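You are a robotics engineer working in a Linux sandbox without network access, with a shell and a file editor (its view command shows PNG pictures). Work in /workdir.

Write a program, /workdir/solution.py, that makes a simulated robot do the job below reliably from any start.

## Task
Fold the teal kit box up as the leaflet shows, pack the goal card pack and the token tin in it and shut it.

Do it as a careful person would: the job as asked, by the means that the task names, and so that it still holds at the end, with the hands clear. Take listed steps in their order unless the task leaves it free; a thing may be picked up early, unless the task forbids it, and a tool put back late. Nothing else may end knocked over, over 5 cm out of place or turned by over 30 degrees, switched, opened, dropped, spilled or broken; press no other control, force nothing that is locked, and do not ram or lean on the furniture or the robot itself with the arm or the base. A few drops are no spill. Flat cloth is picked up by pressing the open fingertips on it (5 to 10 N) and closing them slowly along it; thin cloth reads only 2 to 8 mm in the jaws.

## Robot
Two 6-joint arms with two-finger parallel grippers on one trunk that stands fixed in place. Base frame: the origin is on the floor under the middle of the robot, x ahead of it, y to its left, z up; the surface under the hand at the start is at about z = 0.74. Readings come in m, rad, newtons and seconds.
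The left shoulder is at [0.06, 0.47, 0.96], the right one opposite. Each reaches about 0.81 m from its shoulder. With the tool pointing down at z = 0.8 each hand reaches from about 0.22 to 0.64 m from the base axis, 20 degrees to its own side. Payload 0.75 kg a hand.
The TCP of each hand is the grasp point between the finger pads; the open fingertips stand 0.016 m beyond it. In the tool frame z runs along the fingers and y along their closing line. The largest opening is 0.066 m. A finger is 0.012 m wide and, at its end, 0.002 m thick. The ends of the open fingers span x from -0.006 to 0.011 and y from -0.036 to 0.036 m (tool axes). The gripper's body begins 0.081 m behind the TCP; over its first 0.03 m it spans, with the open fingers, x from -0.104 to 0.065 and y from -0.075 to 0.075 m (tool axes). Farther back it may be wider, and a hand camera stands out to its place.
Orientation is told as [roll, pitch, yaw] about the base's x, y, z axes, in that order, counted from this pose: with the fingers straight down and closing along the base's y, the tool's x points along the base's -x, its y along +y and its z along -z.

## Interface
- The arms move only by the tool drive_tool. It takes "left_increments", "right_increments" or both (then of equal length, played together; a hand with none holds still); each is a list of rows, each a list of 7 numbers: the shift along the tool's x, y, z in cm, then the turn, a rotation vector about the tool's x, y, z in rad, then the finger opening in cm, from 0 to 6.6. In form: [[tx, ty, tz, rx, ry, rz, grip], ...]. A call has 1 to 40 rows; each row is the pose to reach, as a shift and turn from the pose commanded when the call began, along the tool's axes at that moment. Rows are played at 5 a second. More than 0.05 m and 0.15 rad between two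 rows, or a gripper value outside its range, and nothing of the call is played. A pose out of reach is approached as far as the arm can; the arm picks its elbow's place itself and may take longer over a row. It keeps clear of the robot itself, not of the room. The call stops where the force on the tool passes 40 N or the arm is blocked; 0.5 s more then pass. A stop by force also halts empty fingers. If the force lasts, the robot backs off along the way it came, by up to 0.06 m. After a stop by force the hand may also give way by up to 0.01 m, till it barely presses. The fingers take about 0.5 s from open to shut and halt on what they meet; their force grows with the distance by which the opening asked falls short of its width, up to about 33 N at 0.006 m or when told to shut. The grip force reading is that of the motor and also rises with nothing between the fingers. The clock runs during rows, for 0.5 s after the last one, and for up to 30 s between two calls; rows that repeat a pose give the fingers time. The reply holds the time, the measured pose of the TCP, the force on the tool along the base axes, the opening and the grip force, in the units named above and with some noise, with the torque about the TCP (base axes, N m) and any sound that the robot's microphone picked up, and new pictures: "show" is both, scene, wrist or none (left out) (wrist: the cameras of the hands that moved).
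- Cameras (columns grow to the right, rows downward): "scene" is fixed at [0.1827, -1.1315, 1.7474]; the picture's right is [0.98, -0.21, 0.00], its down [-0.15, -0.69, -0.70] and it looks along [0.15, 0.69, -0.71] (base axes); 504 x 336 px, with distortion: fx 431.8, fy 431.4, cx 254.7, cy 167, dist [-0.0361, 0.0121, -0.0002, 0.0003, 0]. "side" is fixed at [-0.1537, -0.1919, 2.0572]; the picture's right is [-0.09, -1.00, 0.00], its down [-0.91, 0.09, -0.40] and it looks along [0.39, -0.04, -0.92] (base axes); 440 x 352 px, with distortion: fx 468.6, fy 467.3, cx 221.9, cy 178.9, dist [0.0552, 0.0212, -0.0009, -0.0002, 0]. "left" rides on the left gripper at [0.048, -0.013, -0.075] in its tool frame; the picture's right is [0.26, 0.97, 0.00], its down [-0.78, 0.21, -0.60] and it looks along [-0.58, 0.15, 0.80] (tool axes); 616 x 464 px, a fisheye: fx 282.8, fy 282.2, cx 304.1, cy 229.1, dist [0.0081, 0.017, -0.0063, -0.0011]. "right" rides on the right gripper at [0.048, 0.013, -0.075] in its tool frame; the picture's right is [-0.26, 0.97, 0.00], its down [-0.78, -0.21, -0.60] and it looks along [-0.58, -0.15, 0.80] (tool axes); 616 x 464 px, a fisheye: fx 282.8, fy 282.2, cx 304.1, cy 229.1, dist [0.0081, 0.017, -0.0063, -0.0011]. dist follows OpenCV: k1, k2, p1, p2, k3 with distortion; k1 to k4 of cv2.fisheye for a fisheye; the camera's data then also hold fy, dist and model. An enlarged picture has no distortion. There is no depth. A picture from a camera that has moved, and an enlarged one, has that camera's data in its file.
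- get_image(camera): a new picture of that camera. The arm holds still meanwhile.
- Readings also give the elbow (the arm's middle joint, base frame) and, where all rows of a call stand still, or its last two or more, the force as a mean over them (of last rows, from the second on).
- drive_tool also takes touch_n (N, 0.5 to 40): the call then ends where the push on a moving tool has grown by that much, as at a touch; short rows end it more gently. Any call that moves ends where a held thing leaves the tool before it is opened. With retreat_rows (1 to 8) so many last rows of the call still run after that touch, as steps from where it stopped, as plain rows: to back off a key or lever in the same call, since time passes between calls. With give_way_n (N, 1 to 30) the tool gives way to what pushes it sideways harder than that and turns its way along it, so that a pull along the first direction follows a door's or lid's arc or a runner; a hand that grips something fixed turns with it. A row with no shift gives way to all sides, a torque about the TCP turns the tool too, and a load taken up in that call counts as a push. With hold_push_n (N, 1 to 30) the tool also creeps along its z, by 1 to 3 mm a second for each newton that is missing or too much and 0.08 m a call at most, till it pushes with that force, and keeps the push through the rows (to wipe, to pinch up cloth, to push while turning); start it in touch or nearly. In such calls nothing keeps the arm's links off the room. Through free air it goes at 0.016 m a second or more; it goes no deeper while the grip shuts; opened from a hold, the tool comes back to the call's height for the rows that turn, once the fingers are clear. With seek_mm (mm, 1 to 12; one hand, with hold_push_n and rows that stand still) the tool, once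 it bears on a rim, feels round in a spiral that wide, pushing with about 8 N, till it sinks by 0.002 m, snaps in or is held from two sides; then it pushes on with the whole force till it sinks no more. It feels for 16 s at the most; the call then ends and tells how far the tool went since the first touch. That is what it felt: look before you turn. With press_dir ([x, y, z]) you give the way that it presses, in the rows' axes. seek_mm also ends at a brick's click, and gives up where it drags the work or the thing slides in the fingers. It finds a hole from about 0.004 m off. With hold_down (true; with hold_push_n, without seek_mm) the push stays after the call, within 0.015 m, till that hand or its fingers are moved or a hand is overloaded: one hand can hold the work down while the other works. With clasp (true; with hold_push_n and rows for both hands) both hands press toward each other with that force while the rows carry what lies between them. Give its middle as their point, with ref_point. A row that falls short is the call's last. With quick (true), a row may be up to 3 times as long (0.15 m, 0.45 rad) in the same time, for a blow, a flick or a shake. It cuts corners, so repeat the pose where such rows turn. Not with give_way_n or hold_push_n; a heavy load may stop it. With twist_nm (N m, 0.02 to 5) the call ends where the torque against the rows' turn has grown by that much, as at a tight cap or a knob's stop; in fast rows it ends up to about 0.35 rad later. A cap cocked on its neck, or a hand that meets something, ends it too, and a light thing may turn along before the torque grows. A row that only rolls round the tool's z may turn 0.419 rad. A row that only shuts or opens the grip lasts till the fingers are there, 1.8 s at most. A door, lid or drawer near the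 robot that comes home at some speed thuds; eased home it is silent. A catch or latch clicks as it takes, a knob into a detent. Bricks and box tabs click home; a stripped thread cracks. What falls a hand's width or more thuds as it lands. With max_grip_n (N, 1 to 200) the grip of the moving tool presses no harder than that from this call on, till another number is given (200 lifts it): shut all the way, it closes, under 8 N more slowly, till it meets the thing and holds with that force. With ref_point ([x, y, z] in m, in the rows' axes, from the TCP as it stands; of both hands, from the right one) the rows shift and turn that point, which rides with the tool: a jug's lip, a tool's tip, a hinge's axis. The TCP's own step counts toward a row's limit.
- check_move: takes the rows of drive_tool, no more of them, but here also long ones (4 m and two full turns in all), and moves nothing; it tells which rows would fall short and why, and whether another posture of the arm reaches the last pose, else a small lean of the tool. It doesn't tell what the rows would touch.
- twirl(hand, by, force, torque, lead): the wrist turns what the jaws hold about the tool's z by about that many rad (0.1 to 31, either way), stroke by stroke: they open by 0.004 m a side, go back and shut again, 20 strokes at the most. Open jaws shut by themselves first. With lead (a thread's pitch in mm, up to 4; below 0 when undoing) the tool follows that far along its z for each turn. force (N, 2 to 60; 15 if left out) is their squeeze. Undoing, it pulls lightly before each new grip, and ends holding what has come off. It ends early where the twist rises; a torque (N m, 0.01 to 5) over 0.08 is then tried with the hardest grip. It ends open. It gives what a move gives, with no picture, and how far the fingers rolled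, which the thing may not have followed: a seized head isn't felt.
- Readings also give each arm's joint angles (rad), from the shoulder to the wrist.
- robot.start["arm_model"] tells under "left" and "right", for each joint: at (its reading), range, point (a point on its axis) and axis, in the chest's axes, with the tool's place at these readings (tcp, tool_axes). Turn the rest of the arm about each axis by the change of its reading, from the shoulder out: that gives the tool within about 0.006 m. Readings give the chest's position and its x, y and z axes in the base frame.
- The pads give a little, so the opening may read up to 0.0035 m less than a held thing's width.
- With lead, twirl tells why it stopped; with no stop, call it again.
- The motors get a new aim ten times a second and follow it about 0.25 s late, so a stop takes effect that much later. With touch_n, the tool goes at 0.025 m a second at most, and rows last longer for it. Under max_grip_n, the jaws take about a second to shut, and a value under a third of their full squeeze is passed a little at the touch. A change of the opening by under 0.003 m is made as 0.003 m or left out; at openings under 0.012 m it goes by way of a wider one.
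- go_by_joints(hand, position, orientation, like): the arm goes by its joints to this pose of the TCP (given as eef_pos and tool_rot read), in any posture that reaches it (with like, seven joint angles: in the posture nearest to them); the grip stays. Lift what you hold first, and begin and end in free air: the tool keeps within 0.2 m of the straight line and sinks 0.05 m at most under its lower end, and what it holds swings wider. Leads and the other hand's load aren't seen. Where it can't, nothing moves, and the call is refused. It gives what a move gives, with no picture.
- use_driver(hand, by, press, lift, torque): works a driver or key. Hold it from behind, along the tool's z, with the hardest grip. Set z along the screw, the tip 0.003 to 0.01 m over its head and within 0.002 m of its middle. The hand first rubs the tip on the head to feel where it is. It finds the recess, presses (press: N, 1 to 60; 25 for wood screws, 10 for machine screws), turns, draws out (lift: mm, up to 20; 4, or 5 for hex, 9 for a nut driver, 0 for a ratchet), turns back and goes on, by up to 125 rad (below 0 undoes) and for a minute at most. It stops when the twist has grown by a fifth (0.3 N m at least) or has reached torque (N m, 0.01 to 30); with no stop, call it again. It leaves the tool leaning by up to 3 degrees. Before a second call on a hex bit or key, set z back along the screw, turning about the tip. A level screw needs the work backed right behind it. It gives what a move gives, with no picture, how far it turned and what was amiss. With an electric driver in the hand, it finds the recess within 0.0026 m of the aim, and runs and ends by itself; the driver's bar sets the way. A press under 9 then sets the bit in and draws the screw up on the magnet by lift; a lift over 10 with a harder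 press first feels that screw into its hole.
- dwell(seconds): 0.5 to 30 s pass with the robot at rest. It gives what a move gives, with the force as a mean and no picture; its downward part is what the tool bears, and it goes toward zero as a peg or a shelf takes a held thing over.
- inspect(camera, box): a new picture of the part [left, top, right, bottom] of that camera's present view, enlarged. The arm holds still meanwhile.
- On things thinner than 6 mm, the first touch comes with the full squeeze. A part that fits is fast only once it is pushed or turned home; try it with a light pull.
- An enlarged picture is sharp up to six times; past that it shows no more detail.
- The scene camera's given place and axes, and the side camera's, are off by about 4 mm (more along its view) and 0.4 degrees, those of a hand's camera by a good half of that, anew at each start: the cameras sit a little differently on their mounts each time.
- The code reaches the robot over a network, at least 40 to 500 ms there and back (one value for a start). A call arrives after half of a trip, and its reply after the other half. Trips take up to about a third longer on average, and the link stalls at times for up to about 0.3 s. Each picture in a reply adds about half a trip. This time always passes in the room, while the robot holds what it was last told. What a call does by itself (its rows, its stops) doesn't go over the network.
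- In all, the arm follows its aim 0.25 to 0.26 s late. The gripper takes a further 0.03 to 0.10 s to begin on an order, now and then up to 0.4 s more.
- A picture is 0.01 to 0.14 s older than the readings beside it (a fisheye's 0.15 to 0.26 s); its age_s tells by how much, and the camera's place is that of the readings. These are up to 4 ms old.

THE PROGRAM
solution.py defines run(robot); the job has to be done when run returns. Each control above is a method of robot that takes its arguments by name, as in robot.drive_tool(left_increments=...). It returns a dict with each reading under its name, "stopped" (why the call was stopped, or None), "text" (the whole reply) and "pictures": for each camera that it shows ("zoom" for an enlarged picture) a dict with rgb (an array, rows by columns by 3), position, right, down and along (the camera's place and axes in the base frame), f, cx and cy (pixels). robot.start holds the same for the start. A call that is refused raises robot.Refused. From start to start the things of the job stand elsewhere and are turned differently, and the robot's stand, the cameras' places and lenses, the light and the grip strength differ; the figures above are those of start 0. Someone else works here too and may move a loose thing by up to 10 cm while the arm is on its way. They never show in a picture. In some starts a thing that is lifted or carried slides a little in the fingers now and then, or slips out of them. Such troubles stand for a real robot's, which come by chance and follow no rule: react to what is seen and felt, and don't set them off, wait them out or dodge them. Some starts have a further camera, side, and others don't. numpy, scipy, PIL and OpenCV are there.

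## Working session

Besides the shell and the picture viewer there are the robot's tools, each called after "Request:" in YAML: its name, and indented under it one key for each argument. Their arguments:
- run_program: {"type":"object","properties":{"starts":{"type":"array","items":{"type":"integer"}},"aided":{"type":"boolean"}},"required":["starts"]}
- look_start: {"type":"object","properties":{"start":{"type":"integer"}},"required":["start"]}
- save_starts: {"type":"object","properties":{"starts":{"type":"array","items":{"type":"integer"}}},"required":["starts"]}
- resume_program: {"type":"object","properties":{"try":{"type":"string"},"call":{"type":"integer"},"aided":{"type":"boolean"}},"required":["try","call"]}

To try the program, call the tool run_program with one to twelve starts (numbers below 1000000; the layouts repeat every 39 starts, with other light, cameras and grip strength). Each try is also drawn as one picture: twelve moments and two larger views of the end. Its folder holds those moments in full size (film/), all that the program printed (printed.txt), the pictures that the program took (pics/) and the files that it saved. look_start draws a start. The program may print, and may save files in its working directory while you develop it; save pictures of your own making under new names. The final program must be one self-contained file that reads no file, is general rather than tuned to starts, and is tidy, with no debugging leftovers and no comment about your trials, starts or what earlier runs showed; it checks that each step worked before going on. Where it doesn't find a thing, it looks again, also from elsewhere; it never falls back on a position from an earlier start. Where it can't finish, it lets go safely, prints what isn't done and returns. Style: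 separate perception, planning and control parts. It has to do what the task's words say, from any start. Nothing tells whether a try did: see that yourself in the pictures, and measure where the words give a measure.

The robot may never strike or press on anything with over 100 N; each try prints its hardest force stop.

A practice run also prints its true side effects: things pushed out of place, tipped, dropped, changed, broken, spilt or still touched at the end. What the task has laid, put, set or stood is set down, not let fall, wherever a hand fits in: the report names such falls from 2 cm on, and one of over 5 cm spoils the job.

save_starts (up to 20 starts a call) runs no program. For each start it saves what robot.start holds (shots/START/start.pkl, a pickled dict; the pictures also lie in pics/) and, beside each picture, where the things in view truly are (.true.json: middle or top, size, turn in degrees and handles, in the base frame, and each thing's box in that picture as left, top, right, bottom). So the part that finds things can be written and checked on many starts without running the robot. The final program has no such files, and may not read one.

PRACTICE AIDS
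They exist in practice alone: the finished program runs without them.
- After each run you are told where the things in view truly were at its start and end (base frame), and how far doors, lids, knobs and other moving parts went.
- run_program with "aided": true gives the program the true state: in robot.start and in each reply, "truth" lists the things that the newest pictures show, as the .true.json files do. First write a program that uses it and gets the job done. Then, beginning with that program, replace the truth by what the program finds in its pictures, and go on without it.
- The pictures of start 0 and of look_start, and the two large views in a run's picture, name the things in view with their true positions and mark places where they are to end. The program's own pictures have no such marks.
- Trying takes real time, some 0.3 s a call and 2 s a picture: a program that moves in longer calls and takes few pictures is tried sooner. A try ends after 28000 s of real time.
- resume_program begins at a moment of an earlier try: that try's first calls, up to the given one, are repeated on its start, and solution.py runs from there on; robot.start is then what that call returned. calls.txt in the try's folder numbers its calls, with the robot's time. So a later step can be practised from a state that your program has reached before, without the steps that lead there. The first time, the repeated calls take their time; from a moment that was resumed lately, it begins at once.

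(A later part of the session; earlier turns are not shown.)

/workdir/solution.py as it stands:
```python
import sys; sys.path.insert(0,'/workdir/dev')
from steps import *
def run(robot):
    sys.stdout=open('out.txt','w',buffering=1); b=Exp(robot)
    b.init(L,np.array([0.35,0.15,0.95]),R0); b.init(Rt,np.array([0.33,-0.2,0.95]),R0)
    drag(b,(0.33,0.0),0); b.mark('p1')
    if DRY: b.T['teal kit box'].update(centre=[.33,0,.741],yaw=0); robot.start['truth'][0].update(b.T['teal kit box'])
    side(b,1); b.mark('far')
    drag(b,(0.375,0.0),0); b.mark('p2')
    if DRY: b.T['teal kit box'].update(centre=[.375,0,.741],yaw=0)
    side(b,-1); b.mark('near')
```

```bash
cd /workdir && cat dev/model.py && cat tools/dry.py && cat tools/last.sh
```

```text
from base import *
from scipy.spatial import cKDTree
HT=1.35
def _mir(P): return [(-u,v) for u,v in P[::-1]]
def _sym(P): return P+_mir(P)
# name: parent, hinge point (u,v), outward direction, outline (mm, flat, counter-clockwise)
PAN={'floor':(None,None,None,_sym([(84,-71.6),(84,71.6)])),
 'front wall':('floor',(0,-71.6),(0,-1),_sym([(84,-114.7),(84,-71.6)])),
 'wall top':('front wall',(0,-114.7),(0,-1),_sym([(81.5,-121.4),(81.5,-114.7)])),
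 'inner wall':('wall top',(0,-121.4),(0,-1),_sym([(78.5,-162),(81.5,-121.4)])),
 'back wall':('floor',(0,71.6),(0,1),_sym([(84,71.6),(84,114.7)])),
 'lid':('back wall',(0,114.7),(0,1),_sym([(79.7,114.7),(79.7,247.6)])),
 'lid flap':('lid',(0,247.6),(0,1),_sym([(74.5,247.6),(63,282)]))}
for n,s in(('right',1),('left',-1)):
    f=(lambda P:P) if s>0 else _mir
    PAN[n+' side']=('floor',(84*s,0),(s,0),f([(84,-68.2),(127.2,-68.2),(127.2,68.2),(84,68.2)]))
    PAN[n+' front ear']=(n+' side',(0,-68.2),(0,-1),f([(86.8,-123.5),(115,-123.5),(125,-107),(125,-68.2),(86.8,-68.2)]))
    PAN[n+' back ear']=(n+' side',(0,68.2),(0,1),f([(86.8,68.2),(125,68.2),(125,100),(115,117.5),(86.8,117.5)]))
    PAN[n+' lid wing']=('lid',(79.6*s,0),(s,0),f([(79.6,120.5),(88,123),(98,131),(108,144),(114.5,158),(114.5,227),(79.6,240.5)]))
def frames(ang):
    T={'floor':(np.eye(3),np.zeros(3))}
    for n,(par,hp,o,_) in PAN.items():
        if par:
            R,t=T[par]; Q=rv(np.array([o[1],-o[0],0.])*ang.get(n,0)*D); p=np.array([*hp,HT]); T[n]=(R@Q,t+R@(p-Q@p))
    return T
def _hull(A,B,n=3.):
    A,B=np.array(A,float),np.array(B,float); out=[]
    for t in np.linspace(0,1,int(np.linalg.norm(A.mean(0)-B.mean(0))/n)+2):
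        P=A+(B-A)*t
        for i in range(4):
            a,b=P[i],P[(i+1)%4]; k=int(np.linalg.norm(a-b)/n)+1; out+=[a+(b-a)*j/k for j in range(k)]
    return np.array(out)
def _q(x0,x1,y0,y1,z): return [(x0,y0,z),(x1,y0,z),(x1,y1,z),(x0,y1,z)]
FING=np.vstack([_hull(_q(-3,9,0,2,16),_q(-26,30,6,25,-48)),_hull(_q(-26,30,6,25,-48),_q(-19,19,7,25,-74),5)])
BODY=np.vstack([_hull(_q(-15,21,-75,75,-74),_q(-15,21,-75,75,-98),6),_hull(_q(43,65,-24,24,-70),_q(20,65,-24,24,-92),6),_hull(_q(-40,13,-25,25,-86),_q(-40,13,-25,25,-133),8),_hull(_q(-110,-95,-25,25,-97),_q(-110,-40,-25,25,-137),8),_hull(_q(-33,33,-33,33,-133),_q(-33,33,-33,33,-220),10)])
def hand(w): return {'f+':FING+[0,w/2,0],'f-':FING*[1,-1,1]-[0,w/2,0],'body':BODY}
def pdist(X,T,n):
    R,t=T[n]; Y=(X-t)@R; P=np.array(PAN[n][3],float); E=np.roll(P,-1,0)-P; N=np.c_[E[:,1],-E[:,0]]/np.linalg.norm(E,axis=1)[:,None]
    d=(Y[:,:2]@N.T-(P*N).sum(1)).max(1); z=np.abs(Y[:,2]-HT)-HT
    return np.where((d<0)&(z<0),np.maximum(d,z),np.hypot(np.maximum(d,0),np.maximum(z,0))).min()
def draw(ang,hands,view,size=420,scale=0.9,ctr=(0,40,50)):
    """orthographic sketch; view=(azimuth, elevation); hands: list of (p mm, R, w) in the box frame"""
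    a,e=view[0]*D,view[1]*D; d=np.array([np.cos(a)*np.cos(e),np.sin(a)*np.cos(e),np.sin(e)]); r=np.array([-np.sin(a),np.cos(a),0]); up=np.cross(d,r)
    px=lambda X: np.round(np.c_[(X-ctr)@r,-(X-ctr)@up]*scale+size/2).astype(np.int32)
    im=np.full((size,size,3),255,np.uint8); T=frames(ang)
    for n,(R,t) in T.items():
        P=np.c_[PAN[n][3],np.full(len(PAN[n][3]),HT)]@R.T+t; cv2.polylines(im,[px(P)],True,(130,130,0),1,cv2.LINE_AA)
    for (p,R,w),c in zip(hands,((0,0,200),(200,0,0))):
        q=px(np.vstack(list(hand(w).values()))@R.T+p); ok=((q>=0)&(q<size)).all(1); im[q[ok,1],q[ok,0]]=c
    return im
import sys,os,runpy; sys.path.insert(0,'/workdir/dev')
from arm0 import *
n=int(sys.argv[1]); st=pickle.load(open('/workdir/shots/%d/start.pkl'%n,'rb'))
tr={}
for c in('scene','side','left','right'):
    for t in json.load(open('/workdir/shots/%d/pics/000_%s.true.json'%(n,c)))['things']: tr[t['name']]=t
for k in('left side','right side','left back ear','right back ear','left front ear','right front ear','front wall','wall top','inner wall','back wall','lid','lid flap','left lid wing','right lid wing'): tr.setdefault('teal kit box '+k,dict(name='teal kit box '+k,now=0.))
st['truth']=list(tr.values())
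class Fake:
    class Refused(Exception): pass
    def __init__(s):
        s.start=st; s.kin={h:Kin(st['arm_model'][h],np.array([0,0,.96])) for h in('left','right')}; s.t=st['t']; s.n=0
        s.q={h:np.array(st[h+'_joint angles'])[JI] for h in s.kin}; s.w={h:.066 for h in s.kin}
    def rep(s,pics={}):
        s.n+=1; r=dict(t=s.t,stopped=None,text='',pictures=pics,truth=st['truth'])
        for h in s.kin:
            p,R=s.kin[h].fk(s.q[h]); q=np.zeros(7); q[JI]=s.q[h]
            r.update({h+'_eef_pos':p.tolist(),h+'_tool_rot':rpy_of(R).tolist(),h+'_joint angles':q.tolist(),h+'_width':max(s.w[h],float(os.environ.get('W',0.06))),h+'_finger_force':0,h+'_force':[0,0,0]})
        return r
    def go_by_joints(s,hand,position,orientation,like=None):
        s.q[hand]=s.kin[hand].ik(np.array(position),rot_of(orientation),s.q[hand] if like is None else np.array(like)[JI]); s.t+=2; return s.rep()
    def drive_tool(s,**k):
        for h in s.kin:
            rows=k.get(h+'_increments')
            if not rows: continue
            assert len(rows)<=40; p0,R0_=s.kin[h].fk(s.q[h]); pp,RR=p0,R0_
            for r in rows:
                p=p0+R0_@np.array(r[:3])/100; R=R0_@rv(r[3:6]); assert np.linalg.norm(p-pp)<=.05 and np.linalg.norm(logr(RR.T@R))<=.15,('step',h,np.linalg.norm(p-pp),np.linalg.norm(logr(RR.T@R))); pp,RR=p,R
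                s.q[h]=s.kin[h].ik(p,R,s.q[h]); s.w[h]=r[6]/100; assert 0<=r[6]<=6.6001
            T=len(rows)/5+.5
        s.t+=T; return s.rep()
    def dwell(s,seconds): s.t+=seconds; return s.rep()
    def get_image(s,camera): return s.rep({camera:st['pictures'][camera]})
    def inspect(s,camera,box): return s.rep({'zoom':st['pictures'][camera]})
if len(sys.argv)>2:
    S=pickle.load(open('/workdir/dev/state.pkl','rb')); t=[k for k in S if S[k]['resumed']==sys.argv[2]][-1]; st['t']=t; st['truth']=[dict(v) for v in S[t]['T'].values()]+[v for k,v in tr.items() if k.replace('teal kit box ','') not in S[t]['T']]
    K={h:Kin(st['arm_model'][h],np.array([0,0,.96])) for h in('left','right')}
    for h in K: q=np.zeros(7); q[JI]=K[h].ik(*S[t]['cmd'][h],S[t]['qd'][h]); st[h+'_joint angles']=q.tolist()
os.makedirs('/tmp/dry',exist_ok=True); os.chdir('/tmp/dry'); f=Fake(); out=sys.stdout
runpy.run_path('/workdir/solution.py')['run'](f); print('dry ok',f.n,'calls',round(f.t),'s',file=out)
#!/bin/bash
d=$(ls -d /workdir/runs/* | tail -1); cat $d/out.txt; tail -5 $d/printed.txt
```

```bash
cd /workdir && cat runs/020_start0/out.txt; ls runs/020_start0 runs/020_start0/film; cat runs/020_start0/calls.txt | head -60; ls start0/pics view
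```

```text
dragged l [ -9.7 277.8   2.5] e[0.7 3.  0.5] F[-4  5 -3] r [ 6.4 57.1  2. ] e[ 5.5 -3.1 -0. ] F[  3   9 -12]  box 5 94 2 y0 t0
box now [336. -11. 740.] 0.0
mark p1 15.1 wall 15
down l [67.2 46.   0.8] e[ 1.2  1.  -1.2] F[ -1   2 -21] r [134.  -41.6  -0.9] e[ 1.   0.4 -0.9] F[ 3  3 -3] rs=0.0 box 0 0 1 y0 t0
pinch 59.4 l [64.  46.1  0.8] e[-2.   1.1 -1.2] F[  3   1 -23] r [134.4 -41.6  -1.7] e[ 1.4  0.4 -1.7] F[ 4  2 -4] rs=0.0 box 0 1 1 y0 t0
lift l [60.6 49.3  0.4] e[-5.4  4.3 -1.6] F[ -1   3 -13] r [134.3 -41.7  -1.8] e[ 1.3  0.3 -1.8] F[ 3  2 -5] rs=0.0 box 1 3 1 y0 t0
under l [54.6 49.  -0.5] e[-11.4   4.   -2.5] F[  7  -2 -13] r [124.7 -45.3  -1.6] e[-1.3 -3.3 -1.6] F[-11  -1   4] rs=0.0 box 0 7 1 y-3 t0
open l [66.  53.3  1.2] e[ 0.   8.3 -0.8] F[ 12 -11 -28] r [105.2 -27.4   2.6] e[-21.7  14.6  -0.4] F[-1 -1  6] rs=0.0 box -10 19 1 y-8 t0
30 l [65.8 53.3  1.4] e[-0.2  8.3 -0.6] F[  9  -9 -25] r [100.3 -29.   19.8] e[-20.9  13.   -1.7] F[-7 -5  6] rs=0.0 box -10 18 1 y-8 t0
80 l [66.5 53.2  0.8] e[ 0.5  8.2 -1.2] F[  7  -8 -26] r [ 78.3 -34.7  32.7] e[-11.8   7.3  -1.8] F[-7 -4  4] rs=0.0 box -10 18 1 y-8 t0
back l [67.1 52.6  1.4] e[ 1.1  7.6 -0.6] F[  7  -7 -25] r [129.7 -42.1  21.7] e[-0.3 -0.1 -0.3] F[ 7  4 -3] rs=0.0 box -10 18 1 y-8 t0
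hold l [-0.5 50.   1.3] e[-0.5  0.  -0.7] F[  3  -2 -25] r [130.6 -41.6  21.8] e[ 0.6  0.4 -0.2] F[ 4  4 -2] rs=0.0 box -8 14 1 y-8 t0
90 l [-0.5 50.   1.3] e[-0.5  0.  -0.7] F[  3  -2 -24] r [ 70.6 -34.3  31.4] e[-13.4   7.7  -2.6] F[-6 -5  6] rs=0.0 box -8 14 1 y-8 t0
110 l [-0.1 50.2  1.2] e[-0.1  0.2 -0.8] F[  3  -3 -24] r [ 57.7 -35.7  29.8] e[-14.7   6.3  -3.9] F[-6 -5  4] rs=0.0 box -8 14 1 y-8 t0
130 l [-0.1 50.2  1.2] e[-0.1  0.2 -0.8] F[  2  -1 -23] r [ 49.2 -38.1  24.2] e[-13.    3.9  -4.1] F[-6 -5  5] rs=0.0 box -8 14 1 y-8 t0
145 l [-0.5 49.9  1.2] e[-0.5 -0.1 -0.8] F[  2  -2 -24] r [ 45.7 -40.4  17.1] e[-10.5   1.6  -4.8] F[-1  0 -3] rs=0.0 box -8 14 1 y-8 t0
160 l [-0.5 49.9  1.2] e[-0.5 -0.1 -0.8] F[  3  -2 -24] r [ 44.4 -43.6   8.4] e[-7.6 -1.6 -5.8] F[-1 -1 -3] rs=0.0 box -8 14 1 y-8 t0
free l [-0.5 49.9  1.2] e[-0.5 -0.1 -0.8] F[  3  -2 -23] r [106.5 -40.5  77. ] e[1.5 1.5 2. ] F[-2 -1  5] rs=0.0 box -8 14 1 y-8 t0
done l [-1.5 49.3 75.2] e[-1.5 -0.7  0.2] F[0 0 5] r [106.5 -40.7  76.9] e[1.5 1.3 1.9] F[-3 -2  5] rs=0.0 box -7 13 2 y-8 t0
mark far 58.8 wall 63
dragged l [ 25.2 177.3   2. ] e[3.  4.5 0. ] F[  7  -3 -12] r [ 49.6 -40.1   1.4] e[-2.5  0.1 -0.6] F[ 10   8 -16]  box 39 7 1 y-4 t0
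box now [370.   3. 740.] -4.0
mark p2 67.0 wall 74
down l [-66.2  46.1   1. ] e[-0.2  1.1 -1. ] F[  3  -8 -24] r [-132.   -40.3    1.6] e[1.  1.7 1.6] F[ 1  3 -4] ls=0.0 box 0 0 1 y-4 t0
pinch 63.1 l [-67.3  45.3   1.6] e[-1.3  0.3 -0.4] F[  6  -8 -24] r [-132.1  -40.5    1.1] e[0.9 1.5 1.1] F[ 0  2 -3] ls=0.0 box -2 0 1 y-4 t0
lift l [-62.8  47.6   0.1] e[ 3.2  2.6 -1.9] F[  0   0 -16] r [-132.1  -40.5    1.1] e[0.9 1.5 1.1] F[ 1  1 -2] ls=0.8 box -5 2 1 y-4 t0
under l [-54.3  52.7  -0.1] e[11.7  7.7 -2.1] F[ -3  -1 -15] r [-117.   -43.4    1.2] e[ 9.  -1.4  1.2] F[ 6  4 -5] ls=0.0 box 1 17 1 y5 t0
open l [-60.2  51.7   1.3] e[ 5.8  6.7 -0.7] F[-6  5 -5] r [-105.6  -46.8    5.5] e[21.3 -4.8  2.5] F[-3 -4  6] ls=0.0 box 8 25 1 y10 t0
30 l [-60.8  51.7   1.7] e[ 5.2  6.7 -0.3] F[-6  5 -6] r [-97.4 -45.9  25.2] e[23.8 -3.9  3.7] F[-1 -2  5] ls=0.0 box 7 25 1 y10 t0
80 l [-61.5  52.4   1.2] e[ 4.5  7.4 -0.8] F[-6  4 -6] r [-74.2 -42.6  38.5] e[15.9 -0.6  4. ] F[ 1  2 -3] ls=0.0 box 7 26 1 y10 t0
back l [-61.3  52.3   1.6] e[ 4.7  7.3 -0.4] F[-5  3 -6] r [-128.9  -42.    23.1] e[ 1.1 -0.   1.1] F[ 0  0 -2] ls=0.0 box 7 26 1 y10 t0
hold l [ 1.  51.6  0.9] e[ 1.   1.6 -1.1] F[  1   1 -24] r [-129.   -42.9   21.7] e[ 1.  -0.9 -0.3] F[ 0  0 -2] ls=0.0 box 5 24 1 y10 t0
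90 l [ 1.1 51.1  0.9] e[ 1.1  1.1 -1.1] F[  1   1 -24] r [-69.3 -43.8  37.3] e[14.7 -1.8  3.3] F[ 3  4 -3] ls=0.0 box 5 24 1 y10 t0
110 l [ 1.1 51.1  0.9] e[ 1.1  1.1 -1.1] F[  1   0 -22] r [-56.1 -47.1  34.4] e[16.3 -5.1  0.6] F[ 3  4 -3] ls=0.0 box 5 24 1 y10 t0
130 l [ 1.1 51.1  0.9] e[ 1.1  1.1 -1.1] F[  2   1 -23] r [-49.3 -45.2  28.9] e[12.9 -3.2  0.6] F[ 4  3 -3] ls=0.0 box 5 24 1 y10 t0
145 l [ 1.  51.3  0.8] e[ 1.   1.3 -1.2] F[  1   0 -22] r [-46.4 -45.6  21.5] e[ 9.8 -3.6 -0.4] F[ 3  4 -4] ls=0.0 box 5 24 1 y10 t0
160 l [ 1.  51.3  0.8] e[ 1.   1.3 -1.2] F[  1  -1 -23] r [-46.3 -45.4  13.4] e[ 5.8 -3.4 -0.8] F[ 4  3 -4] ls=0.0 box 5 24 1 y10 t0
free l [ 1.  51.3  0.8] e[ 1.   1.3 -1.2] F[  3   0 -24] r [-103.5  -40.5   77.4] e[1.5 1.5 2.4] F[ 0 -1  5] ls=0.0 box 5 24 1 y10 t0
done l [ 0.1 49.9 75.5] e[ 0.1 -0.1  0.5] F[0 1 5] r [-103.5  -40.5   78.2] e[1.5 1.5 3.2] F[-1 -2  5] ls=0.0 box 6 24 1 y10 t0
mark near 112.3 wall 126
runs/020_start0:
calls.txt
film
film.png
out.txt
pics
printed.txt
solution.py
state.pkl

runs/020_start0/film:
00_0s.png
01_10s.png
02_15s.png
03_32s.png
04_44s.png
05_56s.png
06_59s.png
07_71s.png
08_83s.png
09_97s.png
10_103s.png
11_112s.png
1 1.6 s go_by_joints
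2 2.6 s go_by_joints
3 2.7 s get_image
4 9.8 s drive_tool
5 13.2 s drive_tool
6 15.1 s drive_tool
7 19.8 s drive_tool
8 25.3 s drive_tool
9 27.0 s drive_tool
10 28.9 s drive_tool
11 30.0 s drive_tool
12 32.5 s drive_tool
13 35.6 s drive_tool
14 38.2 s drive_tool
15 43.6 s drive_tool
16 47.0 s drive_tool
17 48.4 s drive_tool
18 49.7 s drive_tool
19 50.9 s drive_tool
20 52.1 s drive_tool
21 56.2 s drive_tool
22 58.8 s drive_tool
23 58.9 s get_image
24 63.1 s drive_tool
25 65.1 s drive_tool
26 67.0 s drive_tool
27 71.5 s drive_tool
28 77.0 s drive_tool
29 79.9 s drive_tool
30 81.4 s drive_tool
31 83.3 s drive_tool
32 85.7 s drive_tool
33 89.1 s drive_tool
34 91.6 s drive_tool
35 97.0 s drive_tool
36 100.4 s drive_tool
37 101.8 s drive_tool
38 103.2 s drive_tool
39 104.4 s drive_tool
40 105.6 s drive_tool
41 109.8 s drive_tool
42 112.3 s drive_tool
start0/pics:
000_left.json
000_left.png
000_right.json
000_right.png
000_scene.json
000_scene.png
000_side.json
000_side.png

view:
m.png
m2.png
```

View /workdir/start0/pics/000_side.png

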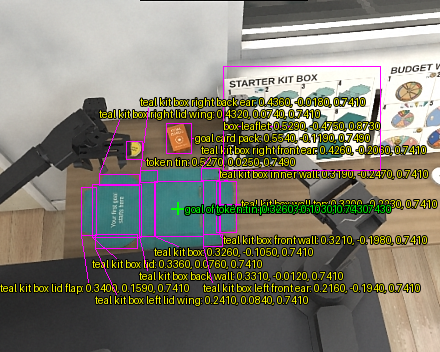

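View /workdir/start0/pics/000_scene.png

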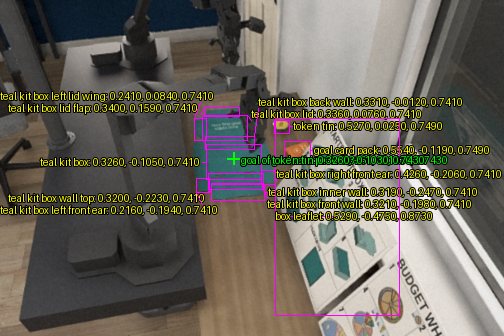

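```bash
cd /workdir && for r in 015 016 017 018 019; do echo "=== $r"; sed -n '3,30p' runs/${r}_start0/solution.py | cut -c1-260; done; echo; cut -c1-150 runs/017_start0/out.txt | head -50
```

```text
=== 015
def run(robot):
    sys.stdout=open('out.txt','w',buffering=1); b=Exp(robot)
    b.init(L,np.array([0.35,0.12,1.0]),R0); b.init(Rt,np.array([0.33,-0.28,1.0]),R0)
    H=(9,0,16); O=(9,-33,16); V=-30
    b.go(L,W((40,45,60),att(-90,40),H,0),W((40,45,8),v=10),W((40,45,2),v=3),W(F=(0,0,-25)))
    b.pic('scene')
    for N in(15,):
        b.go(Rt,W((134,V,50),att(90,25,4),O,66),W((134,V,6),v=10),W((134,V,0),v=3),W(F=(0,0,-6)),W((127,V,0),v=2)); b.st('touch',(L,Rt),'right side')
        b.move(left=[W(F=(N*.5,0,-25),n=5)],right=[W(F=(-N,0,-8),n=5)]); b.st('push',(L,Rt),'right side')
        for th,f in ((3,1),(8,1),(15,1),(25,.9),(35,.8),(50,.6),(65,.5)):
            a=th*D; b.move(left=[W(F=(N*.5*f,0,-25))],right=[W((84+43*np.cos(a)+1.35*np.sin(a),V,43*np.sin(a)),F=(-N*f,0,0 if th<5 else 2),v=2)]); b.st('th %d'%th,(L,Rt),'right side')
        b.mark('up')
        for u,z in((85,33),(75,32),(65,30),(58,25)):
            b.go(Rt,W((u,V,z),att(90,25,4),F=(-5,0,0),v=3)); b.st('over',(L,Rt),'right side')
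        b.move(left=[W(F=(0,0,-25))],right=[W((90,V,45),F=(0,0,0),v=5),W((105,V,50),v=5)]); b.st('back',(L,Rt),'right side')
        b.go(Rt,W((105,V,90))); b.pic('scene'); b.st('free',(L,Rt),'right side')
        b.rec(robot.dwell(seconds=10),'w'); b.st('later',(L,Rt),'right side')
    b.mark('end')
=== 016
def run(robot):
    sys.stdout=open('out.txt','w',buffering=1); b=Exp(robot); b.setbox()
    H=(9,0,16); O=(9,-33,16); V=-20
    b.pic('scene'); S=lambda t: b.st(t,(L,Rt),'right side')
    for N in(9,):
        A=att(90,25,15)
        b.go(Rt,W((136,V,50),A,O,66),W((136,V,6),v=10),W((136,V,0),v=3),W(F=(0,0,-3)),W((127,V,0),v=2)); S('touch')
        b.move(left=[W(F=(N*.5,0,-25),n=5)],right=[W(F=(-N,0,-3),n=5)]); S('push')
        for th,f in ((5,1),(10,1),(15,1),(20,1),(25,1),(30,1),(40,.8),(50,.7),(65,.6)):
            a=th*D; b.move(left=[W(F=(N*.5*f,0,-25))],right=[W((84+43*np.cos(a),V,43*np.sin(a)),F=(-N*f,0,2),v=2)]); S('th %d'%th)
        b.mark('up')
        for u,z in((85,33),(75,32),(65,30),(58,25)):
            b.go(Rt,W((u,V,z),F=(-5,0,0),v=3)); S('over')
        b.move(left=[W(F=(0,0,-25))],right=[W((90,V,40),F=(0,0,0),v=5),W((105,V,45),v=5)]); S('back')
        b.go(Rt,W((105,V,90))); b.pic('scene'); S('free')
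        b.rec(robot.dwell(seconds=10),'w'); S('later')
    b.mark('end')
=== 017
def run(robot):
    sys.stdout=open('out.txt','w',buffering=1); b=Exp(robot)
    b.init(L,np.array([0.35,0.12,1.0]),R0); b.init(Rt,np.array([0.33,-0.28,1.0]),R0)
    H=(9,0,16); OL=(9,-33,16); OU=(-3,-33,16); V=-40
    b.go(L,W((20,55,60),att(-90,45),H,0),W((20,55,8),v=10),W((20,55,2),v=3),W(F=(0,0,-22)))
    b.pic('scene')
    def S(t):
        th=b.T['right side']['now']; a=b.tip(Rt,OL); c=b.tip(Rt,OU)
        print(t,'th',th,'lo',a,'hi z %.1f'%c[2],'overlap %.1f'%(43*np.sin(th*D)-min(a[2],c[2])-1.4),b.ang()); return th
    arc=lambda th,v=V:(84+43*np.cos(th*D),v,43*np.sin(th*D))
    for name,N,l0,t0 in(('walk',8,0,4),('tilt',8,20,4),('slice',8,20,8),('low',4,20,4),('walk',5,0,4),('walk2',8,-12,4)):
        b.setbox(); print('--',name,N,l0,t0); O=OL if l0>0 else OU
        b.go(Rt,W((135,V,25),att(90,l0,t0),O,66),W((135,V,6),v=10),W((135,V,0),v=3),W(F=(0,0,-4)),W((127,V,0),v=2))
        b.move(left=[W(F=(N*.4,0,-22),n=3)],right=[W(F=(-N,0,-4),n=3)]); S('push')
        b.go(Rt,W(arc(3),F=(-N,0,0),v=2),W(arc(11),v=2)); S('lift')
        if name[:4]=='walk':
            for l in(10,20,30): b.go(Rt,W(R=att(90,l,t0+4),w=0.06)); S('lean %d'%l)
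        if name=='tilt':
            for t in(15,28): b.go(Rt,W(R=att(90,l0,t),w=0.06)); S('tilt %d'%t)
        if name=='low': b.go(Rt,W(arc(17),v=2)); S('more')
        p=b.aim(Rt)
        for dv in(8,16,24):
            b.go(Rt,W(p+[0,dv,0],v=3)); 
            if S('slice %d'%dv)<3 or b.T['right side']['now']>17: break
        b.move(left=[W(F=(0,0,-22))],right=[W(F=(0,0,0)),W(p+[15,0,4],v=4),W((142,V,25))]); S('off')
    b.mark('end')
=== 018
def run(robot):
    sys.stdout=open('out.txt','w',buffering=1); b=Exp(robot); b.Rb=np.eye(3)
    b.init(L,np.array([0.35,0.1,1.0]),R0); b.init(Rt,np.array([0.25,-0.65,0.95]),R0)
    p=robot.start['pictures']['scene']; out=[]
    P=np.array([0.38,-0.05,0.88]); d=P+[0,0.04,0.04]-p['position']; d/=np.linalg.norm(d)
    z=np.array([0,-.7,-.7]); z-=d*(z@d); z/=np.linalg.norm(z); R=np.c_[d,np.cross(z,d),z]
    for roll,g in((90,66),(0,66),(-90,0),(-180,0)):
        b.go(L,W((P-b.c)*1000,R@Rz(roll*D),(0,0,0),g,w=0.12,n=4)); 
        c=proj(p,P-z*0.08); r=robot.inspect(camera='scene',box=[int(c[0]-65),int(c[1]-55),int(c[0]+65),int(c[1]+55)])
        out.append((r['pictures']['zoom'],b.true(L))); print(b.q(L)/D)
    pickle.dump(out,open('g.pkl','wb'))
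=== 019
def run(robot):
    sys.stdout=open('out.txt','w',buffering=1); b=Exp(robot); b.Rb=np.eye(3)
    b.init(L,np.array([0.35,0.1,1.0]),R0); b.init(Rt,np.array([0.25,-0.65,0.95]),R0)
    p=robot.start['pictures']['scene']; out=[]
    P=np.array([0.38,-0.05,0.88]); d=P+[0,0.04,0.04]-p['position']; d/=np.linalg.norm(d)
    z=np.array([0,-.7,-.7]); z-=d*(z@d); z/=np.linalg.norm(z); R=np.c_[d,np.cross(z,d),z]
    for roll,g in((0,66),(90,66),(0,0),(-90,0)):
        b.go(L,W((P-b.c)*1000,R@Rz(roll*D),(0,0,0),g,w=0.12,n=4)); 
        c=proj(p,P-z*0.08); r=robot.inspect(camera='scene',box=[int(c[0]-65),int(c[1]-55),int(c[0]+65),int(c[1]+55)])
        out.append((r['pictures']['zoom'],b.true(L))); print(b.q(L)/D)
    pickle.dump(out,open('g.pkl','wb'))

-- walk 8 0 4
push th 0.0 lo [123.9 -56.2  -1.9] hi z -1.7 overlap 0.5  box -1 1 1 y-4 t0
lift th 7.2 lo [121.  -58.5   3.5] hi z 3.6 overlap 0.5  box -3 1 1 y-5 t0
lean 10 th 7.5 lo [121.5 -56.2   4.7] hi z 6.7 overlap -0.5  box -3 1 1 y-5 t0
lean 20 th 4.5 lo [121.2 -54.7   2.7] hi z 6.7 overlap -0.7  box -3 1 1 y-5 t0
lean 30 th 1.7 lo [120.6 -54.9  -0. ] hi z 5.7 overlap -0.1  box -3 1 1 y-6 t0
slice 8 th 0.0 lo [122.1 -47.5  -0.6] hi z 5.2 overlap -0.8  box -3 2 1 y-6 t0
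off th 0.0 lo [140.7 -51.   17.6] hi z 23.5 overlap -19.0  box -3 2 1 y-6 t0
-- tilt 8 20 4
push th 0.2 lo [125.8 -43.7  -0.8] hi z 3.3 overlap -0.5  box -1 0 1 y-6 t0
lift th 9.4 lo [124.3 -46.    5.1] hi z 9.2 overlap 0.5  box -2 0 1 y-6 t0
tilt 15 th 0.0 lo [ 95.9 -23.    6.1] hi z 10.1 overlap -7.5  box -2 0 1 y-7 t0
tilt 28 th 0.0 lo [ 96.4 -21.7   8.4] hi z 12.0 overlap -9.8  box -1 0 1 y-7 t0
slice 8 th 0.0 lo [ 96.  -13.8   8.8] hi z 12.4 overlap -10.2  box -1 0 1 y-7 t0
off th 0.0 lo [142.8 -39.   25.7] hi z 29.3 overlap -27.1  box -1 0 1 y-7 t0
-- slice 8 20 8
push th 0.3 lo [125.6 -43.7  -1.2] hi z 2.9 overlap -0.0  box -1 0 1 y-7 t0
lift th 10.0 lo [124.4 -45.2   6.6] hi z 10.6 overlap -0.5  box -2 0 1 y-8 t0
slice 8 th 0.0 lo [ 94.1 -15.5   4.2] hi z 8.2 overlap -5.6  box -2 1 1 y-8 t0
off th 0.0 lo [143.7 -38.7  25.2] hi z 29.3 overlap -26.6  box -2 1 1 y-8 t0
-- low 4 20 4
push th 0.1 lo [127.3 -42.9  -1. ] hi z 3.0 overlap -0.3  box 0 0 1 y-8 t0
lift th 9.6 lo [126.4 -43.6   6. ] hi z 10.0 overlap -0.2  box 0 0 1 y-8 t0
more th 0.0 lo [108.2 -32.5   9.1] hi z 13.1 overlap -10.5  box -1 0 1 y-8 t0
slice 8 th 0.0 lo [110.5 -24.4  10.2] hi z 14.3 overlap -11.6  box 0 0 1 y-8 t0
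off th 0.0 lo [143.2 -39.8  25.6] hi z 29.7 overlap -27.0  box 0 0 1 y-8 t0
-- walk 5 0 4
push th 0.0 lo [125.  -54.8  -2.1] hi z -2.0 overlap 0.7  box -1 0 1 y-9 t0
lift th 8.5 lo [123.4 -56.1   4.6] hi z 4.6 overlap 0.4  box -2 0 1 y-9 t0
lean 10 th 6.2 lo [123.5 -55.2   3.2] hi z 5.2 overlap 0.0  box -2 0 1 y-9 t0
lean 20 th 4.6 lo [123.4 -54.5   2.5] hi z 6.4 overlap -0.5  box -2 0 1 y-9 t0
lean 30 th 2.9 lo [124.1 -53.7   1.9] hi z 7.8 overlap -1.2  box -2 0 1 y-9 t0
slice 8 th -0.0 lo [117.7 -39.1   2. ] hi z 7.9 overlap -3.4  box -2 0 1 y-10 t0
off th 0.0 lo [143.6 -49.2  22.2] hi z 28.2 overlap -23.6  box -2 0 1 y-10 t0
-- walk2 8 -12 4
push th 0.0 lo [121.4 -53.6   0.6] hi z -1.6 overlap 0.2  box -3 1 1 y-12 t0
lift th 8.6 lo [120.  -54.9   7.4] hi z 5.1 overlap -0.1  box -4 1 1 y-13 t0
lean 10 th 0.0 lo [ 93.1 -35.9   2.8] hi z 4.8 overlap -4.2  box -4 1 1 y-13 t0
lean 20 th 0.0 lo [ 94.1 -36.9   1.5] hi z 5.4 overlap -2.9  box -4 1 1 y-13 t0
lean 30 th -0.0 lo [ 94.5 -36.3   1.3] hi z 7.1 overlap -2.7  box -3 1 1 y-13 t0
slice 8 th -0.0 lo [ 99.4 -29.4   1.5] hi z 7.3 overlap -2.9  box -3 1 1 y-13 t0
off th 0.0 lo [142.  -49.   20.1] hi z 26.0 overlap -21.5  box -3 0 1 y-13 t0
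mark end 86.4 wall 109
```

```bash
cd /workdir && for r in 011 012 013 014; do echo "=== $r"; grep -n "def run" -A22 runs/${r}_start0/solution.py | cut -c1-230 | tail -18; (cat runs/${r}_start0/out.txt 2>/dev/null || cat runs/${r}_start0/printed.txt) | cut -c1-130 | head -24; done
```

```text
=== 011
4-    sys.stdout=open('out.txt','w',buffering=1); b=Exp(robot); h='right'
5-    b.init('left',np.array([0.35,0.12,1.0]),R0); b.init('right',np.array([0.33,-0.28,1.0]),R0)
6-    b.go('left',[100,190,60],att(-90,10),np.zeros(3),0.066)
7-    def st(tag):
8-        w=b.last[h+'_width']; print(tag,'in',b.tip(h,[0.003,w/2,0.016]),'out',b.tip(h,[0.003,-w/2,0.016]),'w',w,b.last[h+'_finger_force'],b.dev(h),b.ang('right side'))
9-    I=np.array([0.003,0.033,0.016]); V=0; U=66
10-    b.go(h,[U,V,70],att(90,0,3),I,0.066); b.go(h,[U,V,10],att(90,0,3),I,v=0.01);b.go(h,[U,V,2],att(90,0,3),I,v=0.003); st('down')
11-    b.press(h,[0,0,-15],pt=[0.003,0.026,0.016]); st('press'); b.mark()
12-    I=np.array([0.003,0.030,0.016]); b.go(h,[U,V,2],att(90,0,3),I,0.059); st('grip')
13-    b.go(h,[U,V,2],att(90,0,3),I,0.0,max_grip_n=7); b.press(h,[0,0,-15]); st('grip')
14-    b.pic('left'); b.lpt[h]=I
15-    for s in (0,-4,-8,-14,-20,-26,-32,-38):
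16-        w=b.last[h+'_width']; I=np.array([0.003,w/2,0.016]); b.lpt[h]=I; b.go(h,[U,V,2],att(90,0,s),I,w=0.02); st('roll %d'%s)
17-        if s in (-14,-38): b.pic('left')
18-    for s in (-26,-14,0):
19-        w=b.last[h+'_width']; I=np.array([0.003,w/2,0.016]); b.lpt[h]=I; b.go(h,[U,V,2],att(90,0,s),I,w=0.02); st('roll %d'%s)
20-    I=np.array([0.003,0.033,0.016]); b.go(h,[U,V,2],att(90,0,s),I,0.066); st('open'); b.pic('left')
21-    b.save()
down in [65.1  0.2  1.6] out [131.    0.2  -2. ] w 0.066 0.0 [ 1.1  0.1  1.6  1.2 -0.9  1. ] rs=0.0 box [0.326, -0.105, 0.741] -3.
press in [65.6  0.6  1.2] out [130.9   0.6  -1.7] w 0.0653 0.2 [ 5.1 -1.9  5.6 -8.8 -7.9  8. ] rs=0.0 box [0.326, -0.105, 0.741] -
mark  15.7
grip in [66.2 -1.3  1.1] out [126.2  -1.1  -1.5] w 0.0601 2.9 [  2.9  -3.1   8.4 -13.1  -8.3   5.2] rs=0.2 box [0.325, -0.106, 0.7
grip in [67.8 -2.   1.2] out [126.1  -1.9  -1.1] w 0.0583 4.9 [  0.9  -5.1  11.4 -13.1 -11.3   4.2] rs=0.4 box [0.325, -0.106, 0.7
roll 0 in [69.1 -2.4  1.1] out [124.8  -2.1   1.7] w 0.0557 4.8 [ -2.4  -4.2  11.   -9.  -12.8  -2.6] rs=3.7 box [0.323, -0.106, 0
roll -4 in [71.7 -2.1  1.8] out [112.3  -1.9   4.6] w 0.0407 0.4 [ 1.2 -4.4 11.9 -3.3 -4.3 -2.2] rs=0.6 box [0.324, -0.106, 0.741]
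roll -8 in [76.6 -2.   2. ] out [91.9 -2.1  4. ] w 0.0154 0.0 [-1.2 -0.5  7.9  4.8 -1.8  4.2] rs=0.6 box [0.327, -0.107, 0.741] -4
roll -14 in [74.7 -4.3  1.8] out [74.7 -4.3  1.8] w 0.0 25.7 [-14.7   2.8  -1.3  28.5   6.   -3.9] rs=0.6 box [0.325, -0.108, 0.74
roll -20 in [67.9 -5.3  2.2] out [67.9 -5.3  2.2] w 0.0 26.0 [-20.6  -7.2   5.7  44.6  -2.6  -9. ] rs=0.6 box [0.319, -0.109, 0.74
roll -26 in [67.2 -5.4  2.5] out [67.2 -5.4  2.5] w 0.0 26.0 [-18.7  -8.6   2.8  52.8   0.6  -7.5] rs=0.6 box [0.318, -0.109, 0.74
roll -32 in [66.2 -4.5  2.6] out [66.2 -4.5  2.6] w 0.0 26.0 [-14.6  -7.9  -3.5  64.    4.2 -14.1] rs=0.6 box [0.317, -0.109, 0.74
roll -38 in [66.2 -4.6  2. ] out [66.2 -4.6  2. ] w 0.0 26.1 [-15.5 -10.1  -0.6  62.   -8.2 -11.9] rs=0.6 box [0.317, -0.109, 0.74
roll -26 in [66.  -5.4  1.8] out [66.  -5.4  1.8] w 0.0 25.4 [-16.7  -6.6   0.8  57.8   5.6 -12.5] rs=0.6 box [0.317, -0.108, 0.74
roll -14 in [63.7 -3.6  1.9] out [63.7 -3.6  1.9] w 0.0 25.5 [-7.  -2.7  1.  28.4 15.6  3.1] rs=0.6 box [0.315, -0.107, 0.741] -5.
roll 0 in [64.1 -4.4  1.4] out [64.1 -4.4  1.4] w 0.0 25.9 [-3.5 -2.   6.7  2.  11.3  7.3] rs=0.6 box [0.315, -0.106, 0.741] -5.0 
open in [48.6 11.   2.1] out [113.5  12.    1. ] w 0.0649 0.0 [36.1 -0.1  2.  14.  11.1 13. ] rs=0.6 box [0.362, -0.097, 0.741] -2
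=== 012
5-    b.init('left',np.array([0.35,0.12,1.0]),R0); b.init('right',np.array([0.33,-0.28,1.0]),R0)
6-    def st(tag):
7-        w=b.last[h+'_width']; print(tag,'in',b.tip(h,[0.003,w/2,0.016]),'out',b.tip(h,[0.003,-w/2,0.016]),'w',w,b.last[h+'_finger_force'],'F',b.last[h+'_force'],b.ang('right side'))
8-    V=0; U=65
9-    for Fd,G,dw in ((28,6,1),(28,12,1),(28,12,0)):
10-        b.load[h]*=0; b.setbox(); print('---',Fd,G,dw)
11-        I=np.array([0.003,0.033,0.016])
12-        b.go(h,[U,V,30],att(90,0,3),I,0.066); b.go(h,[U,V,10],att(90,0,3),I,v=0.01);b.go(h,[U,V,2],att(90,0,3),I,v=0.003)
13-        b.press(h,[0,0,-Fd/2],pt=[0.003,0.028,0.016]); b.press(h,[0,0,-Fd]); st('press'); b.pic('scene')
14-        I=np.array([0.003,0.030,0.016]); b.go(h,[U,V,2],att(90,0,3),I,0.059,max_grip_n=G)
15-        b.go(h,[U,V,2],att(90,0,3),I,0.0); st('grip')
16-        for s in ((1,-1,-3,-6,-9,-13,-18) if dw else (-18,)):
17-            w=b.last[h+'_width']
18-            if w<0.045: break
19-            I=np.array([0.003,w/2,0.016]); b.lpt[h]=I; b.go(h,[U,V,2],att(90,0,s),I,w=0.02 if dw else 0.1); st('roll %d'%s)
20-            if dw: r=robot.dwell(seconds=1.5); b.rec(r,'w'); st('   wait')
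21-        b.load[h]*=0; p,R=b.des[h]; b.run({h:b.plan(h,[(p+[0,0,0.03],R,None)])}); b.run({h:[(*b.des[h],0.066)]*3}); st('free')
22-    b.save()
--- 28 6 1
press in [63.7  0.3  0.8] out [129.7   1.2  -1.9] w 0.066 0.0 F [-1.4, 0.9, 32.0] rs=0.0 box [0.326, -0.105, 0.741] -3.0 0
grip in [64.1 -0.3  1.1] out [127.5   0.8  -0.6] w 0.0634 7.0 F [4.5, 5.5, 13.7] rs=1.3 box [0.326, -0.105, 0.741] -3.0 0
roll 1 in [64.  -0.8  0.7] out [127.4   0.1   0.4] w 0.0634 6.4 F [3.4, 6.5, 15.9] rs=3.5 box [0.326, -0.105, 0.741] -3.0 0
   wait in [64.1  0.2  1.6] out [127.5   1.3   1.6] w 0.0634 6.1 F [2.8, 6.4, 16.5] rs=3.5 box [0.326, -0.105, 0.741] -3.0 0
roll -1 in [64.1 -0.1  1.1] out [127.2   0.9   2.9] w 0.0631 6.1 F [5.4, 7.0, 14.4] rs=6.1 box [0.326, -0.105, 0.741] -3.0 0
   wait in [63.8 -0.5  0.6] out [126.8   0.5   2.4] w 0.0631 5.6 F [4.8, 6.5, 14.9] rs=6.1 box [0.326, -0.105, 0.741] -3.0 0
roll -3 in [64.3  0.   1.5] out [127.1   1.    5.6] w 0.0629 5.4 F [6.4, 7.4, 13.0] rs=9.1 box [0.326, -0.105, 0.741] -3.0 0
   wait in [64.3 -0.2  1.7] out [127.    0.7   6. ] w 0.0629 6.0 F [5.8, 7.0, 13.0] rs=9.3 box [0.326, -0.105, 0.741] -3.0 0
roll -6 in [63.6  0.   1.4] out [125.9   0.8   8.1] w 0.0627 4.3 F [5.0, 6.1, 12.1] rs=12.1 box [0.326, -0.105, 0.741] -3.0 0
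   wait in [69.1 -0.1  1.2] out [103.2   0.4   4.5] w 0.0343 2.1 F [-3.5, 0.3, 15.0] rs=0.0 box [0.331, -0.106, 0.741] -3.0 0
free in [66.   2.7 34.6] out [131.5   2.9  41.9] w 0.066 0.2 F [0.2, 0.7, -4.4] rs=0.0 box [0.333, -0.106, 0.742] -3.0 0
--- 28 12 1
press in [66.2 -1.6  0.9] out [132.1  -1.4  -1.7] w 0.066 0.5 F [-1.8, 1.4, 31.0] rs=0.0 box [0.333, -0.106, 0.741] -3.0 0
grip in [66.7 -1.8  1.1] out [127.3  -0.9  -0.8] w 0.0607 9.4 F [4.2, 4.5, 14.8] rs=0.3 box [0.333, -0.106, 0.741] -3.0 0
roll 1 in [67.  -1.4  1.2] out [127.5  -0.6   1.2] w 0.0605 9.6 F [4.9, 6.5, 15.5] rs=2.9 box [0.333, -0.106, 0.741] -3.0 0
   wait in [65.7 -1.3  0.7] out [126.2  -0.4   0.7] w 0.0605 9.7 F [4.0, 5.7, 15.0] rs=2.9 box [0.333, -0.107, 0.741] -3.0 0
roll -1 in [66.4 -1.2  1.6] out [126.8  -0.3   4. ] w 0.0605 10.2 F [5.7, 7.3, 13.2] rs=5.9 box [0.333, -0.107, 0.741] -3.0 0
   wait in [66.3 -1.2  1.1] out [126.7  -0.4   3.5] w 0.0605 10.1 F [6.2, 7.2, 13.4] rs=6.0 box [0.333, -0.107, 0.741] -3.0 0
roll -3 in [66.  -1.5  1.2] out [126.2  -0.7   5.2] w 0.0603 9.0 F [8.3, 8.0, 11.9] rs=8.2 box [0.333, -0.107, 0.741] -3.0 0
   wait in [65.8 -1.6  1. ] out [126.   -0.8   5. ] w 0.0603 10.2 F [6.5, 7.0, 12.6] rs=8.4 box [0.333, -0.107, 0.741] -3.0 0
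roll -6 in [66.1 -0.9  1.9] out [125.9  -0.3   8.4] w 0.0601 10.3 F [7.7, 7.1, 13.0] rs=11.1 box [0.333, -0.107, 0.741] -3.0 0
   wait in [70.7 -1.3  1.1] out [101.3  -1.    4. ] w 0.0308 1.2 F [-4.5, -3.7, 13.7] rs=0.0 box [0.337, -0.107, 0.741] -3.0 0
free in [62.4  2.5 36.7] out [128.    2.8  43.7] w 0.066 0.0 F [-0.5, 0.1, -3.1] rs=0.0 box [0.339, -0.107, 0.742] -3.0 0
=== 013
7-        w=b.last[h+'_width']; print(tag,'in',b.tip(h,[0.003,-w/2,0.016]),'out',b.tip(h,[0.003,w/2,0.016]),'w',w,b.last[h+'_finger_force'],'F',b.last[h+'_force'],b.ang('right back ear','right side'))
8-    U=102; V=55
9-    A=lambda s: att(0,0,s)
10-    for Fd,G in ((20,5),):
11-        b.load[h]*=0; b.setbox(); print('---',Fd,G)
12-        I=np.array([0.003,-0.033,0.016])
13-        b.go(h,[U,V,30],A(-3),I,0.066); b.go(h,[U,V,10],A(-3),I,v=0.01);b.go(h,[U,V,2],A(-3),I,v=0.003)
14-        b.press(h,[0,0,-Fd/2],pt=[0.003,-0.028,0.016]); b.press(h,[0,0,-Fd]); st('press'); b.pic('scene')
15-        I=np.array([0.003,-0.030,0.016]); b.go(h,[U,V,2],A(-3),I,0.059,max_grip_n=G)
16-        b.go(h,[U,V,2],A(-3),I,0.0); st('grip'); tipzoom(b,h,[0.003,0.031,0.016])
17-        for s in (0,3,6,10,15,20,25,30,35,40):
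18-            w=b.last[h+'_width']
19-            if w<0.045: break
20-            I=np.array([0.003,-w/2,0.016]); b.lpt[h]=I; b.go(h,[U,V,2],A(s),I,w=0.03); st('roll %d'%s)
21-            if s in(6,15,30): tipzoom(b,h,[0.003,0.031,0.016])
22-        b.run({h:[(*b.des[h],0.066)]*3}); st('open')
23-        b.load[h]*=0; p,R=b.des[h]; b.run({h:b.plan(h,[(p+[0,0.02,0.05],R,None)])});  st('free'); b.pic('scene'); st('free')
24-    b.save()
--- 20 5
=== 014
7-        w=b.last[h+'_width']; print(tag,'in',b.tip(h,[0.003,-w/2,0.016]),'out',b.tip(h,[0.003,w/2,0.016]),'w',w,b.last[h+'_finger_force'],'F',b.last[h+'_force'],b.ang('right back ear','right side'))
8-    U=102; V=55
9-    A=lambda s: att(0,0,s)
10-    for Fd,G in ((20,5),):
11-        b.load[h]*=0; b.setbox(); print('---',Fd,G)
12-        I=np.array([0.003,-0.033,0.016])
13-        b.go(h,[U,V,30],A(-3),I,0.066); b.go(h,[U,V,10],A(-3),I,v=0.01);b.go(h,[U,V,2],A(-3),I,v=0.003)
14-        b.press(h,[0,0,-Fd/2],pt=[0.003,-0.028,0.016]); b.press(h,[0,0,-Fd]); st('press'); b.pic('scene')
15-        I=np.array([0.003,-0.030,0.016]); b.go(h,[U,V,2],A(-3),I,0.059,max_grip_n=G)
16-        b.go(h,[U,V,2],A(-3),I,0.0); st('grip'); tipzoom(b,h,[0.003,0.031,0.016])
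17-        for s in (0,3,6,10,15,20,25,30,35,40):
18-            w=b.last[h+'_width']
19-            if w<0.045: break
20-            I=np.array([0.003,-w/2,0.016]); b.lpt[h]=I; b.go(h,[U,V,2],A(s),I,w=0.03); st('roll %d'%s)
21-            if s in(6,15,30): tipzoom(b,h,[0.003,0.031,0.016])
22-        b.run({h:[(*b.des[h],0.066)]*3}); st('open')
23-        b.press(h,[0,0,0],n=1); p,R=b.des[h]; b.run({h:b.plan(h,[(p+[0,0.02,0.05],R,None)])});  st('free'); b.pic('scene'); st('free')
24-    b.save()
--- 20 5
press in [100.7  55.6   0.9] out [100.8 121.5  -1.7] w 0.066 0.2 F [4.7, 2.8, 26.1] rbe=0.1 rs=-0.0 box [0.326, -0.105, 0.742] -3.
grip in [99.8 57.4  1.1] out [100.3 117.   -0.6] w 0.0596 7.2 F [6.3, 6.2, 9.1] rbe=0.9 rs=-0.0 box [0.326, -0.105, 0.742] -3.0 0
roll 0 in [100.7  57.5   1.5] out [101.2 116.9   2.5] w 0.0594 6.5 F [8.8, 9.9, 9.0] rbe=4.0 rs=-0.0 box [0.326, -0.105, 0.742] -3
roll 3 in [100.1  57.    1.4] out [100.5 116.3   5.4] w 0.0594 5.8 F [9.1, 11.1, 8.1] rbe=7.7 rs=-0.0 box [0.326, -0.105, 0.742] -
roll 6 in [99.5 56.2  1.2] out [ 99.7 115.1   7.9] w 0.0592 5.7 F [8.4, 10.1, 8.1] rbe=10.8 rs=-0.0 box [0.325, -0.106, 0.742] -3.
roll 10 in [99.2 55.2  1.3] out [ 99.2 113.4  11.4] w 0.059 5.3 F [6.4, 9.9, 7.5] rbe=14.8 rs=-0.0 box [0.325, -0.108, 0.742] -3.0
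roll 15 in [98.6 55.2  1. ] out [ 98.3 111.9  15.2] w 0.0585 3.6 F [7.6, 8.9, 8.8] rbe=19.9 rs=-0.0 box [0.325, -0.108, 0.742] -2.
roll 20 in [98.2 55.2  1.4] out [ 97.  107.9  19.6] w 0.0557 4.6 F [5.8, 8.1, 8.4] rbe=24.4 rs=-0.0 box [0.324, -0.112, 0.742] -2.
roll 25 in [98.2 54.2  2. ] out [ 96.6 104.8  23.9] w 0.0552 3.1 F [5.9, 8.4, 10.6] rbe=29.3 rs=-0.0 box [0.324, -0.114, 0.742] -2
roll 30 in [97.4 55.1  2. ] out [ 95.2 101.5  26.7] w 0.0526 4.9 F [4.3, 7.8, 9.5] rbe=32.4 rs=-0.0 box [0.324, -0.116, 0.742] -1.
roll 35 in [96.9 54.9  1.7] out [94.4 98.5 30.1] w 0.0521 3.1 F [5.2, 8.0, 10.8] rbe=37.9 rs=-0.0 box [0.324, -0.118, 0.742] -1.0 
roll 40 in [95.6 59.   2.9] out [94.7 69.5 10.8] w 0.0132 0.1 F [0.1, 0.6, 3.1] rbe=14.4 rs=0.0 box [0.323, -0.121, 0.741] -1.0 0
open in [95.9 52.1  2.7] out [ 91.1 102.1  42.3] w 0.064 0.0 F [-1.0, 3.5, 14.3] rbe=11.0 rs=-0.0 box [0.321, -0.125, 0.742] -2.0 
free in [100.2  71.6  46.7] out [100.5 122.2  89.1] w 0.066 0.0 F [1.2, 0.8, -4.3] rbe=11.2 rs=-0.0 box [0.322, -0.125, 0.742] -2.
free in [100.2  71.6  46.7] out [100.5 122.2  89.1] w 0.066 0.0 F [1.2, 0.8, -4.3] rbe=11.2 rs=-0.0 box [0.322, -0.125, 0.742] -2.
```

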